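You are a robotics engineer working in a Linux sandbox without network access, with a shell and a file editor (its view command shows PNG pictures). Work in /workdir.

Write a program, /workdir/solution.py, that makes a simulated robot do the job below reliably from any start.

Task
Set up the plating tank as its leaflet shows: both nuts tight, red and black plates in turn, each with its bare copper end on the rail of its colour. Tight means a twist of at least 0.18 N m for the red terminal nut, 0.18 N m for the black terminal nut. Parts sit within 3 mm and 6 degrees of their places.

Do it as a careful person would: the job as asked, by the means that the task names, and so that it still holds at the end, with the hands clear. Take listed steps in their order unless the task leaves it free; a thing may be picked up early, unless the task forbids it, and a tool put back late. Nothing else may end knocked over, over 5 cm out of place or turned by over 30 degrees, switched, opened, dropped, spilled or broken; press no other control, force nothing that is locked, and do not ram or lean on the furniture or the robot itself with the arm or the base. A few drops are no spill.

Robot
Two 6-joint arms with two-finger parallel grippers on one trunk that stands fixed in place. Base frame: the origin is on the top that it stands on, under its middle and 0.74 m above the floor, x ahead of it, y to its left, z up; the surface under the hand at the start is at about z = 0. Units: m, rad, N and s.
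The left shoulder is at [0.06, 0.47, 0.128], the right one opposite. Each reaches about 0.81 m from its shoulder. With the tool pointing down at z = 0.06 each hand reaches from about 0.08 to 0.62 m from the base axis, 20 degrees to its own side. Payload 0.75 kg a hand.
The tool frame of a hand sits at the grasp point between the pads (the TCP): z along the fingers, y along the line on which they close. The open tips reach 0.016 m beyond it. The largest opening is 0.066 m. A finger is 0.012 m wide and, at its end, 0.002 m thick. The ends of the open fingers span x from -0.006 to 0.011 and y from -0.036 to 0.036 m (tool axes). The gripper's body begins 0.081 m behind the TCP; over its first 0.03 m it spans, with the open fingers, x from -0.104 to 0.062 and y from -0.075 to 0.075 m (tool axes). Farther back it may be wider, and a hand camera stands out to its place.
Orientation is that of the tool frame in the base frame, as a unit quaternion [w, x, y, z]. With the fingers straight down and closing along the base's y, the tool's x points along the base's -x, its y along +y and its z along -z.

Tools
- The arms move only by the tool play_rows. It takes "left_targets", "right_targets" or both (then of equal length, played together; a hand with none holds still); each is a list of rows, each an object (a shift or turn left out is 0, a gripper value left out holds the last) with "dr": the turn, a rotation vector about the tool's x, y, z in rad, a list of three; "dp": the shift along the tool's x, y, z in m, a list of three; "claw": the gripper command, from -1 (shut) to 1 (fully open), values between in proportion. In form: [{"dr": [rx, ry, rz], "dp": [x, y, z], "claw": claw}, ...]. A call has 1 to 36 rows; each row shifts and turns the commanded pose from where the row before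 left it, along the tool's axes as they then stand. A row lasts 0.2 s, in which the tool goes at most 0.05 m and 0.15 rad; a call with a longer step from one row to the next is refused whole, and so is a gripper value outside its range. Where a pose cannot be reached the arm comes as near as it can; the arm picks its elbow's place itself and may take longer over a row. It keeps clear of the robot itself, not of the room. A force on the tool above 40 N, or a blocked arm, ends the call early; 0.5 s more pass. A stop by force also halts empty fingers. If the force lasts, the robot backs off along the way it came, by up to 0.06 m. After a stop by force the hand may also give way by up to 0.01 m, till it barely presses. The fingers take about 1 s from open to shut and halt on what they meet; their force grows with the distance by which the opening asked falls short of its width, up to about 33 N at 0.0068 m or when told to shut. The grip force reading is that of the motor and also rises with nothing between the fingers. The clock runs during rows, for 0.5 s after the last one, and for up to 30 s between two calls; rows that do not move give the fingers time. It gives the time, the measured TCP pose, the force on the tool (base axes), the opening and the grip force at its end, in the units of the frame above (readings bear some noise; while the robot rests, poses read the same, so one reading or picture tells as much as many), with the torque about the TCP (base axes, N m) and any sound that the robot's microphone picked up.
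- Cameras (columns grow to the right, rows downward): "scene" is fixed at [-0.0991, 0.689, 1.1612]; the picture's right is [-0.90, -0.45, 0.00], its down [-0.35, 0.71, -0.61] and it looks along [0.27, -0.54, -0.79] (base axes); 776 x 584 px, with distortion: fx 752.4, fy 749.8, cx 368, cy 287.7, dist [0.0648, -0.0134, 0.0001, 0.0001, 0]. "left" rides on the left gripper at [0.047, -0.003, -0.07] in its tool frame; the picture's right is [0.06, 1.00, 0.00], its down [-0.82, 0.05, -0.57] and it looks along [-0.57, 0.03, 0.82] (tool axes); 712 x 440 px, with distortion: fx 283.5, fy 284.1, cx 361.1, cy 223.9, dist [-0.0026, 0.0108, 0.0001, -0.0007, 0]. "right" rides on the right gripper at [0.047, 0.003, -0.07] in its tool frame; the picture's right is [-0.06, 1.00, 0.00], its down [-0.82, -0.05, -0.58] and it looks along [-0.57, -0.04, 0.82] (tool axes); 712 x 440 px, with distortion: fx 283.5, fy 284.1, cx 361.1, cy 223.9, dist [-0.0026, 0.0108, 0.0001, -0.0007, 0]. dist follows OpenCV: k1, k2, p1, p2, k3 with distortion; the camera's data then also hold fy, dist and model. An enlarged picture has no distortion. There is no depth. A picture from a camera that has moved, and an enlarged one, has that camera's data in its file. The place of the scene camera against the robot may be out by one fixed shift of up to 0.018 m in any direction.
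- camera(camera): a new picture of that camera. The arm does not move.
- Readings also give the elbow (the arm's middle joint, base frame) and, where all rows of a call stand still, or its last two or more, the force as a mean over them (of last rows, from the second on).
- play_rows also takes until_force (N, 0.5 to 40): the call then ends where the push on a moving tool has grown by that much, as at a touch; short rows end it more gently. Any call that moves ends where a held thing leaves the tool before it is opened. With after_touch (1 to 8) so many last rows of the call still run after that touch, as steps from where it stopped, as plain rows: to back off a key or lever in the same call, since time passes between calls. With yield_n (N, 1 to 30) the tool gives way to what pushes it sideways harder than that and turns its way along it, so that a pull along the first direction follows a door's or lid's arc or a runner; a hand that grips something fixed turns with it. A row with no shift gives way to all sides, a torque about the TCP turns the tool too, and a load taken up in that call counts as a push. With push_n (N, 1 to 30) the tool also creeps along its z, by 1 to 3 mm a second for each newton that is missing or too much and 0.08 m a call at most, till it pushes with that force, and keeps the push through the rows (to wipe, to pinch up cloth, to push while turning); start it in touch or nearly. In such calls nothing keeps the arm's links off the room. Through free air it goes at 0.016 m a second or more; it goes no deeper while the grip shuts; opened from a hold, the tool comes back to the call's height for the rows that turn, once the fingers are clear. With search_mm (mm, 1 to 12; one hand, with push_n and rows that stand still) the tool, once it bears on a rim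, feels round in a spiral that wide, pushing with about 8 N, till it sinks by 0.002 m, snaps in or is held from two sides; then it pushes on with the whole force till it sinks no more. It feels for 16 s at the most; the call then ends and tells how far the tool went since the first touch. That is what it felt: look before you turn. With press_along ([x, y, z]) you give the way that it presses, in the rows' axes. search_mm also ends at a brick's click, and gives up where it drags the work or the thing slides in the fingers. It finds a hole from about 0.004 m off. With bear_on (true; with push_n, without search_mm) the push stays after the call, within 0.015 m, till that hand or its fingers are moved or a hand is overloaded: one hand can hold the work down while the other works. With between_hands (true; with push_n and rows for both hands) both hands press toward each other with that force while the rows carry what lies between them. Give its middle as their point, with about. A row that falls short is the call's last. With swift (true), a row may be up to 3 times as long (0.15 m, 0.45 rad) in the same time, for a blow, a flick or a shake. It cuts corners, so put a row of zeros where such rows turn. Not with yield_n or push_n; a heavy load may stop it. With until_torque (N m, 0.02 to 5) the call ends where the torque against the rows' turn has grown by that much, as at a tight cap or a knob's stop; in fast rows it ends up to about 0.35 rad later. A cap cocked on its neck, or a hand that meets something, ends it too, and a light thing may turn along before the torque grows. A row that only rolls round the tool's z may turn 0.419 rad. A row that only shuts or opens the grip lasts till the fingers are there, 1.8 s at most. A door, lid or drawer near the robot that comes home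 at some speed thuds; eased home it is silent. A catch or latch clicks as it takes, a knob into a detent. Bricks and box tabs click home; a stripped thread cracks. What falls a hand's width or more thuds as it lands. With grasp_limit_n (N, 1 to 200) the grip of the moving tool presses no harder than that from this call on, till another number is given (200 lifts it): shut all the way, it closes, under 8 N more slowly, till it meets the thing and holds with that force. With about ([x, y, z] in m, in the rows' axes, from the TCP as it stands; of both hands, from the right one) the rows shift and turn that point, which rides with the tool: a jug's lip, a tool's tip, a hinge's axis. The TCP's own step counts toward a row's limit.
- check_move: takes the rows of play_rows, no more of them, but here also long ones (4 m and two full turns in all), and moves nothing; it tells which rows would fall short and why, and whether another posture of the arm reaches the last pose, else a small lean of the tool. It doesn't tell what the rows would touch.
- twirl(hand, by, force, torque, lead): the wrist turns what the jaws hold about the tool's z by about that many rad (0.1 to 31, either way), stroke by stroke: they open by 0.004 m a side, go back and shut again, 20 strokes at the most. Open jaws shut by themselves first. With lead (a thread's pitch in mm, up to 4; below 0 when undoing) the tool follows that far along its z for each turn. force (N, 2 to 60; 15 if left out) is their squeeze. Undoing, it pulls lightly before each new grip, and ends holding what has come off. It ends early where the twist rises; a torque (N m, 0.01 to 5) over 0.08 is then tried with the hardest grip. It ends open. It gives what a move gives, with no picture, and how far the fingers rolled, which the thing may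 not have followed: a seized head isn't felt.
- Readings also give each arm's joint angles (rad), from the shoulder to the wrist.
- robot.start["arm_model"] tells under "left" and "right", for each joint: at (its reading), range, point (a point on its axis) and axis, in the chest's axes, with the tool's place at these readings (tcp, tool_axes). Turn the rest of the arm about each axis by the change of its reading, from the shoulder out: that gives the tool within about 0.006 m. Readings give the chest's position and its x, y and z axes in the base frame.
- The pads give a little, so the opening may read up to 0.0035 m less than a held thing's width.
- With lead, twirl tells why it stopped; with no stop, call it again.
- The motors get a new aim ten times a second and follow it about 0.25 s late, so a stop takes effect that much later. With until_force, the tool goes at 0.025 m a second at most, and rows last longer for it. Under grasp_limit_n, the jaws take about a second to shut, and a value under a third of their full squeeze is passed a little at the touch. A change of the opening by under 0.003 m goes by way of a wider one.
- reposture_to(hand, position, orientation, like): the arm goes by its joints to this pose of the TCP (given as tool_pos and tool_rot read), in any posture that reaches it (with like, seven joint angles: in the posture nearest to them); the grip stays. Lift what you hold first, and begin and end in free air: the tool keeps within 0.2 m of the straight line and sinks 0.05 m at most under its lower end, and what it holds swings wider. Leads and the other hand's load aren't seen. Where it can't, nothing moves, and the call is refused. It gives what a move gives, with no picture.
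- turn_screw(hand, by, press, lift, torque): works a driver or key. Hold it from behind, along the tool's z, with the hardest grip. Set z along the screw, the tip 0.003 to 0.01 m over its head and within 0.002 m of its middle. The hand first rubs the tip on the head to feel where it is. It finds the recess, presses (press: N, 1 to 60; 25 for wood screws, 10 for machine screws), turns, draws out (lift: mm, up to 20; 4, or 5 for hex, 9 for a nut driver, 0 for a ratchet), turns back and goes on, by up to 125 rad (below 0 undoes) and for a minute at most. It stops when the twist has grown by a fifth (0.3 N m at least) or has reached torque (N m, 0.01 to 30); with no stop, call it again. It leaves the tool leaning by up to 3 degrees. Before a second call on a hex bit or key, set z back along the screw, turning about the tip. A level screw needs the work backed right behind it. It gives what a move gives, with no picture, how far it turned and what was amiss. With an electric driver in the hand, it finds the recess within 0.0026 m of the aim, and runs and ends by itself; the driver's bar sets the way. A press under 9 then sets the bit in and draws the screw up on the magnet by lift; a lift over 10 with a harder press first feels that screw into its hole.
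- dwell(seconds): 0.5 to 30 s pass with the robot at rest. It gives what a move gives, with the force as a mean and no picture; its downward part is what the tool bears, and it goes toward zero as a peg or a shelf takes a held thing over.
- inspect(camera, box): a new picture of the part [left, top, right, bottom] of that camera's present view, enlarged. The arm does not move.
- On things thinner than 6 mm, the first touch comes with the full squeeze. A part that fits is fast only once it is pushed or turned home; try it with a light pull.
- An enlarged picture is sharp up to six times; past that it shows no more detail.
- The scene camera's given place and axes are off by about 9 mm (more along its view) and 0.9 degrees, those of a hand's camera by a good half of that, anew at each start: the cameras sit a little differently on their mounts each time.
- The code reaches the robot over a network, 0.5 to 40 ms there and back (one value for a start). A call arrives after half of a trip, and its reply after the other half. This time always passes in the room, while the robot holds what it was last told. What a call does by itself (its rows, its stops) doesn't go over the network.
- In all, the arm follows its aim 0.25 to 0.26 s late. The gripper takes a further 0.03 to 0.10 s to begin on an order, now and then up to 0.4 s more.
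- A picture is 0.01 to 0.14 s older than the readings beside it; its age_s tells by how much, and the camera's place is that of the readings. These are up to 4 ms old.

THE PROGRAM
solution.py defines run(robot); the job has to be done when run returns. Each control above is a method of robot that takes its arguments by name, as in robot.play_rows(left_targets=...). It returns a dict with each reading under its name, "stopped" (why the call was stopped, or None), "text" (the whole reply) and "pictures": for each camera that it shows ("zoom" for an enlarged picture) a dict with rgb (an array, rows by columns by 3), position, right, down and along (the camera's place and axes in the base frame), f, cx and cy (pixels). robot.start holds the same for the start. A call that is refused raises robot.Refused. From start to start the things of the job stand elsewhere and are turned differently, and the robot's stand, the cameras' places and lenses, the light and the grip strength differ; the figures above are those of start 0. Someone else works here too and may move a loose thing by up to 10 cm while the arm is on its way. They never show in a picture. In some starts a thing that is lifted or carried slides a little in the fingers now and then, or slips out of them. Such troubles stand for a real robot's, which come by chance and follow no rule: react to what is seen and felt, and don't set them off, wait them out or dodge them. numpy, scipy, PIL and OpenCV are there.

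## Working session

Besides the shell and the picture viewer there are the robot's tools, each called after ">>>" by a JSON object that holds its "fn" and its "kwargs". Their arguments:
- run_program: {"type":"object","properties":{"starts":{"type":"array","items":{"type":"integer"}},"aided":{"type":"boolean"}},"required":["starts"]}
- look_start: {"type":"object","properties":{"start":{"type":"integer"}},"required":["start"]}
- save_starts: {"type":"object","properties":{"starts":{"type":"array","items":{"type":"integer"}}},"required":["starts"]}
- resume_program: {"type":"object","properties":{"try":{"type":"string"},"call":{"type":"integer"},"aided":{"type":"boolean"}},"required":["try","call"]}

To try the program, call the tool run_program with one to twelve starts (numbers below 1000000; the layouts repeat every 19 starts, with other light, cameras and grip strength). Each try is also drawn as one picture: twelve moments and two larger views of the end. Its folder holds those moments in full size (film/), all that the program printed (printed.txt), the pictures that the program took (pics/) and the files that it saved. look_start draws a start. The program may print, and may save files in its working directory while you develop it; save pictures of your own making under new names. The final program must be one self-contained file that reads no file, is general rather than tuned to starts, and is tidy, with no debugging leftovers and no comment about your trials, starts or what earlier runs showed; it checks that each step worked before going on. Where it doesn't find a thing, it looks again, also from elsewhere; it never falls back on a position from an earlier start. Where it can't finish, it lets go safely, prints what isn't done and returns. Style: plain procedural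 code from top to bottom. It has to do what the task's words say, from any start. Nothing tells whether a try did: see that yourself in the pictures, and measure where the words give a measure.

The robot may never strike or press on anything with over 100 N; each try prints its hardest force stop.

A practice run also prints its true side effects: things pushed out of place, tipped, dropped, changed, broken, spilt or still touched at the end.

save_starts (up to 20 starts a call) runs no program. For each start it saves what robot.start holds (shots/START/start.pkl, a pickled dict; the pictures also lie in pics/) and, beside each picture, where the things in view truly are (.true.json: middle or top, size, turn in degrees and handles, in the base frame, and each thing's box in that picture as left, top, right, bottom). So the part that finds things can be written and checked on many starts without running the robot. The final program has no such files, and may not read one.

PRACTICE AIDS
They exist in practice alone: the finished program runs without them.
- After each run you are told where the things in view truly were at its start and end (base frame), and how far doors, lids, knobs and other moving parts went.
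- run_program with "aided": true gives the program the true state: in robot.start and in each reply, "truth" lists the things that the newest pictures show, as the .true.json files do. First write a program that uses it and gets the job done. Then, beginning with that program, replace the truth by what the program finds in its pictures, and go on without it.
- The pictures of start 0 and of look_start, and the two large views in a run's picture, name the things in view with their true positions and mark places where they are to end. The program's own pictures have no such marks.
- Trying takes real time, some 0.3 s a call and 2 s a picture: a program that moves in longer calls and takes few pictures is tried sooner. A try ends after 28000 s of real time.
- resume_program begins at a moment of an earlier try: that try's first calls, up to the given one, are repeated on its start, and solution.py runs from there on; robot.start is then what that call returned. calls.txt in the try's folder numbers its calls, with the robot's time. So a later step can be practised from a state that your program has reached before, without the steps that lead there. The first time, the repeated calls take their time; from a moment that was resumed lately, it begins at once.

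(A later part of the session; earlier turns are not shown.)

>>> {"fn": "run_program", "kwargs": {"starts": [0,3,9,15,18]}}

```text
start 0: the program ran to its end; ended at 471 s after 227 calls; force stops 0; side effects: none; picture: runs/033_start0/film.png
truly, at the start (base frame, m): plating tank middle [0.268, -0.053, 0.054], turned -153.0 degrees; air sparger middle [0.319, 0.217, 0.069], turned 0.0 degrees; red bus rail middle [0.369, 0.367, 0.016], turned -159.0 degrees; black bus rail middle [0.355, 0.287, 0.023], turned 0.0 degrees; anode plate middle [0.365, -0.237, 0.062], turned -114.0 degrees; cathode plate middle [0.312, -0.354, 0.062], turned -114.0 degrees; anode plate middle [0.351, -0.266, 0.062], turned -114.0 degrees; cathode plate middle [0.299, -0.383, 0.062], turned -114.0 degrees; anode plate middle [0.338, -0.295, 0.062], turned -114.0 degrees; cathode plate middle [0.286, -0.412, 0.062], turned -114.0 degrees; anode plate middle [0.325, -0.325, 0.062], turned -114.0 degrees; immersion heater middle [0.395, 0.145, 0.053], turned -90.0 degrees; stem thermometer middle [0.34, 0.145, 0.053], turned -90.0 degrees; reference probe middle [0.29, 0.145, 0.053], turned -90.0 degrees; red terminal nut middle [0.468, 0.112, 0.009], turned 66.0 degrees; black terminal nut middle [0.53, 0.209, 0.009], turned -104.0 degrees
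truly, at the end (base frame, m): plating tank middle [0.268, -0.053, 0.054], turned -153.0 degrees; air sparger middle [0.269, -0.054, 0.077], turned -153.0 degrees; red bus rail middle [0.369, 0.367, 0.016], turned -159.0 degrees; black bus rail middle [0.355, 0.287, 0.023], turned 0.0 degrees; anode plate middle [0.365, -0.237, 0.062], turned -114.0 degrees; cathode plate middle [0.312, -0.354, 0.062], turned -114.0 degrees; anode plate middle [0.351, -0.266, 0.062], turned -114.0 degrees; cathode plate middle [0.299, -0.383, 0.062], turned -114.0 degrees; anode plate middle [0.338, -0.295, 0.062], turned -114.0 degrees; cathode plate middle [0.286, -0.412, 0.062], turned -114.0 degrees; anode plate middle [0.325, -0.325, 0.062], turned -114.0 degrees; immersion heater middle [0.395, 0.145, 0.053], turned -90.0 degrees; stem thermometer middle [0.34, 0.145, 0.053], turned -90.0 degrees; reference probe middle [0.29, 0.145, 0.053], turned -90.0 degrees; red terminal nut middle [0.468, 0.112, 0.009], turned 66.0 degrees; black terminal nut middle [0.53, 0.209, 0.009], turned -104.0 degrees
Trouble: practice drop.
Not done: red plate 1, red plate 2, red plate 3, red plate 4, black plate 1, black plate 2, black plate 3, red rail, black rail, heater, probe, thermometer, red nut, black nut.

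start 3: the program ran to its end; ended at 655 s after 345 calls; force stops 0; side effects: none; picture: runs/033_start3/film.png
truly, at the start (base frame, m): plating tank middle [0.238, -0.023, 0.054], turned -16.0 degrees; air sparger middle [0.219, 0.267, 0.069], turned 0.0 degrees; red bus rail middle [0.255, 0.383, 0.023], turned 0.0 degrees; black bus rail middle [0.304, 0.416, 0.007], turned -3.0 degrees; anode plate middle [0.208, -0.188, 0.062], turned -107.0 degrees; cathode plate middle [0.172, -0.311, 0.062], turned -107.0 degrees; anode plate middle [0.199, -0.219, 0.062], turned -107.0 degrees; cathode plate middle [0.162, -0.342, 0.062], turned -107.0 degrees; anode plate middle [0.19, -0.25, 0.062], turned -107.0 degrees; cathode plate middle [0.153, -0.372, 0.062], turned -107.0 degrees; anode plate middle [0.181, -0.28, 0.062], turned -107.0 degrees; immersion heater middle [0.295, 0.195, 0.053], turned -90.0 degrees; stem thermometer middle [0.24, 0.195, 0.053], turned -90.0 degrees; reference probe middle [0.19, 0.195, 0.053], turned -90.0 degrees; red terminal nut middle [0.339, 0.109, 0.009], turned -162.0 degrees; black terminal nut middle [0.127, 0.109, 0.009], turned -74.0 degrees
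truly, at the end (base frame, m): plating tank middle [0.238, -0.023, 0.054], turned -16.0 degrees; air sparger middle [0.237, -0.023, 0.077], turned -16.0 degrees; red bus rail middle [0.255, 0.383, 0.023], turned 0.0 degrees; black bus rail middle [0.304, 0.416, 0.007], turned -3.0 degrees; anode plate middle [0.208, -0.188, 0.062], turned -107.0 degrees; cathode plate middle [0.172, -0.311, 0.062], turned -107.0 degrees; anode plate middle [0.199, -0.219, 0.062], turned -107.0 degrees; cathode plate middle [0.162, -0.342, 0.062], turned -107.0 degrees; anode plate middle [0.19, -0.25, 0.062], turned -107.0 degrees; cathode plate middle [0.153, -0.372, 0.062], turned -107.0 degrees; anode plate middle [0.181, -0.28, 0.062], turned -107.0 degrees; immersion heater middle [0.295, 0.195, 0.053], turned -90.0 degrees; stem thermometer middle [0.24, 0.195, 0.053], turned -90.0 degrees; reference probe middle [0.19, 0.195, 0.053], turned -90.0 degrees; red terminal nut middle [0.339, 0.109, 0.009], turned -162.0 degrees; black terminal nut middle [0.127, 0.109, 0.009], turned -74.0 degrees
Trouble: practice drop.
Trouble: the sparger has slid in the fingers.
Trouble: the sparger is 2.4 mm and 2 degrees off its place.
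Not done: red plate 1, red plate 2, red plate 3, red plate 4, black plate 1, black plate 2, black plate 3, red rail, black rail, heater, probe, thermometer, red nut, black nut.

start 9: the program ran to its end; ended at 1204 s after 435 calls; force stops 0; side effects: none; picture: runs/033_start9/film.png
truly, at the start (base frame, m): plating tank middle [0.362, 0.05, 0.054], turned 105.0 degrees; air sparger middle [0.319, 0.317, 0.069], turned 0.0 degrees; red bus rail middle [0.381, 0.492, 0.007], turned 11.0 degrees; black bus rail middle [0.388, 0.409, 0.023], turned 164.0 degrees; anode plate middle [0.24, -0.14, 0.062], turned -85.0 degrees; cathode plate middle [0.251, -0.268, 0.062], turned -85.0 degrees; anode plate middle [0.242, -0.172, 0.062], turned -85.0 degrees; cathode plate middle [0.254, -0.299, 0.062], turned -85.0 degrees; anode plate middle [0.245, -0.204, 0.062], turned -85.0 degrees; cathode plate middle [0.257, -0.331, 0.062], turned -85.0 degrees; anode plate middle [0.248, -0.236, 0.062], turned -85.0 degrees; immersion heater middle [0.395, 0.245, 0.053], turned -90.0 degrees; stem thermometer middle [0.34, 0.245, 0.053], turned -90.0 degrees; reference probe middle [0.29, 0.245, 0.053], turned -90.0 degrees; red terminal nut middle [0.492, 0.068, 0.009], turned 36.0 degrees; black terminal nut middle [0.213, 0.158, 0.009], turned 29.0 degrees
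truly, at the end (base frame, m): plating tank middle [0.362, 0.05, 0.054], turned 105.0 degrees; air sparger middle [0.06, -0.072, 0.022], turned -151.0 degrees; red bus rail middle [0.381, 0.492, 0.007], turned 11.0 degrees; black bus rail middle [0.388, 0.409, 0.023], turned 164.0 degrees; anode plate middle [0.24, -0.14, 0.062], turned -85.0 degrees; cathode plate middle [0.251, -0.268, 0.062], turned -85.0 degrees; anode plate middle [0.242, -0.172, 0.062], turned -85.0 degrees; cathode plate middle [0.254, -0.299, 0.062], turned -85.0 degrees; anode plate middle [0.245, -0.204, 0.062], turned -85.0 degrees; cathode plate middle [0.257, -0.331, 0.062], turned -85.0 degrees; anode plate middle [0.248, -0.236, 0.062], turned -85.0 degrees; immersion heater middle [0.395, 0.245, 0.053], turned -90.0 degrees; stem thermometer middle [0.34, 0.245, 0.053], turned -90.0 degrees; reference probe middle [0.29, 0.245, 0.053], turned -90.0 degrees; red terminal nut middle [0.492, 0.068, 0.009], turned 36.0 degrees; black terminal nut middle [0.213, 0.158, 0.009], turned 29.0 degrees
Trouble: practice drop.
Trouble: the sparger is not where it was.
The sparger is not to be seen.
Trouble: no arm can bring the sparger to its place.
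Trouble: no arm can bring the sparger to its place.
Trouble: no arm can bring the sparger to its place.
Trouble: the fingers were held up over the sparger.
Trouble: the fingers were held up over the sparger.
Trouble: the fingers were held up over the sparger.
Not done: red plate 1, red plate 2, red plate 3, red plate 4, black plate 1, black plate 2, black plate 3, sparger, red rail, black rail, heater, probe, thermometer, red nut, black nut.

start 15: the program ran to its end; ended at 635 s after 370 calls; force stops 0; side effects: none; picture: runs/033_start15/film.png
truly, at the start (base frame, m): plating tank middle [0.314, 0.002, 0.054], turned -164.0 degrees; air sparger middle [0.233, 0.254, 0.069], turned -1.0 degrees; red bus rail middle [0.483, 0.345, 0.016], turned 16.0 degrees; black bus rail middle [0.334, 0.466, 0.007], turned -160.0 degrees; anode plate middle [0.381, -0.171, 0.062], turned -102.0 degrees; cathode plate middle [0.355, -0.296, 0.062], turned -102.0 degrees; anode plate middle [0.374, -0.202, 0.062], turned -102.0 degrees; cathode plate middle [0.348, -0.328, 0.062], turned -102.0 degrees; anode plate middle [0.368, -0.234, 0.062], turned -102.0 degrees; cathode plate middle [0.342, -0.359, 0.062], turned -102.0 degrees; anode plate middle [0.361, -0.265, 0.062], turned -102.0 degrees; immersion heater middle [0.392, 0.18, 0.053], turned -88.0 degrees; stem thermometer middle [0.337, 0.179, 0.053], turned -88.0 degrees; reference probe middle [0.287, 0.177, 0.053], turned -88.0 degrees; red terminal nut middle [0.513, 0.237, 0.009], turned 127.0 degrees; black terminal nut middle [0.486, 0.056, 0.009], turned -91.0 degrees
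truly, at the end (base frame, m): plating tank middle [0.314, 0.002, 0.054], turned -164.0 degrees; air sparger middle [0.315, 0.003, 0.077], turned -164.0 degrees; red bus rail middle [0.483, 0.345, 0.016], turned 16.0 degrees; black bus rail middle [0.334, 0.466, 0.007], turned -160.0 degrees; anode plate middle [0.381, -0.171, 0.062], turned -102.0 degrees; cathode plate middle [0.355, -0.296, 0.062], turned -102.0 degrees; anode plate middle [0.374, -0.202, 0.062], turned -102.0 degrees; cathode plate middle [0.348, -0.328, 0.062], turned -102.0 degrees; anode plate middle [0.368, -0.234, 0.062], turned -102.0 degrees; cathode plate middle [0.342, -0.359, 0.062], turned -102.0 degrees; anode plate middle [0.361, -0.265, 0.062], turned -102.0 degrees; immersion heater middle [0.392, 0.18, 0.053], turned -88.0 degrees; stem thermometer middle [0.337, 0.179, 0.053], turned -88.0 degrees; reference probe middle [0.287, 0.177, 0.053], turned -88.0 degrees; red terminal nut middle [0.513, 0.237, 0.009], turned 127.0 degrees; black terminal nut middle [0.486, 0.056, 0.009], turned -91.0 degrees
Trouble: practice drop.
Trouble: the sparger is 2.5 mm and 2 degrees off its place.
Not done: red plate 1, red plate 2, red plate 3, red plate 4, black plate 1, black plate 2, black plate 3, red rail, black rail, heater, probe, thermometer, red nut, black nut.

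start 18: the program ran to its end; ended at 489 s after 233 calls; force stops 0; side effects: none; picture: runs/033_start18/film.png
truly, at the start (base frame, m): plating tank middle [0.294, -0.12, 0.054], turned 178.0 degrees; air sparger middle [0.314, 0.173, 0.069], turned -1.0 degrees; red bus rail middle [0.351, 0.289, 0.023], turned -1.0 degrees; black bus rail middle [0.284, -0.021, 0.007], turned 2.0 degrees; anode plate middle [0.259, -0.313, 0.062], turned -55.0 degrees; cathode plate middle [0.332, -0.418, 0.062], turned -55.0 degrees; anode plate middle [0.277, -0.339, 0.062], turned -55.0 degrees; cathode plate middle [0.35, -0.444, 0.062], turned -55.0 degrees; anode plate middle [0.295, -0.365, 0.062], turned -55.0 degrees; cathode plate middle [0.369, -0.47, 0.062], turned -55.0 degrees; anode plate middle [0.314, -0.391, 0.062], turned -55.0 degrees; immersion heater middle [0.389, 0.1, 0.053], turned -91.0 degrees; stem thermometer middle [0.334, 0.101, 0.053], turned -91.0 degrees; reference probe middle [0.284, 0.102, 0.053], turned -91.0 degrees; red terminal nut middle [0.514, 0.158, 0.009], turned -173.0 degrees; black terminal nut middle [0.453, 0.145, 0.017], turned -167.0 degrees
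truly, at the end (base frame, m): plating tank middle [0.294, -0.12, 0.054], turned 178.0 degrees; air sparger middle [0.296, -0.12, 0.077], turned 178.0 degrees; red bus rail middle [0.351, 0.289, 0.023], turned -1.0 degrees; black bus rail middle [0.284, -0.021, 0.007], turned 2.0 degrees; anode plate middle [0.259, -0.313, 0.062], turned -55.0 degrees; cathode plate middle [0.332, -0.418, 0.062], turned -55.0 degrees; anode plate middle [0.277, -0.339, 0.062], turned -55.0 degrees; cathode plate middle [0.35, -0.444, 0.062], turned -55.0 degrees; anode plate middle [0.295, -0.365, 0.062], turned -55.0 degrees; cathode plate middle [0.369, -0.47, 0.062], turned -55.0 degrees; anode plate middle [0.314, -0.391, 0.062], turned -55.0 degrees; immersion heater middle [0.389, 0.1, 0.053], turned -91.0 degrees; stem thermometer middle [0.334, 0.101, 0.053], turned -91.0 degrees; reference probe middle [0.284, 0.102, 0.053], turned -91.0 degrees; red terminal nut middle [0.514, 0.158, 0.009], turned -173.0 degrees; black terminal nut middle [0.453, 0.145, 0.017], turned -167.0 degrees
Trouble: practice drop.
Not done: red plate 1, red plate 2, red plate 3, red plate 4, black plate 1, black plate 2, black plate 3, red rail, black rail, heater, probe, thermometer, red nut, black nut.
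```

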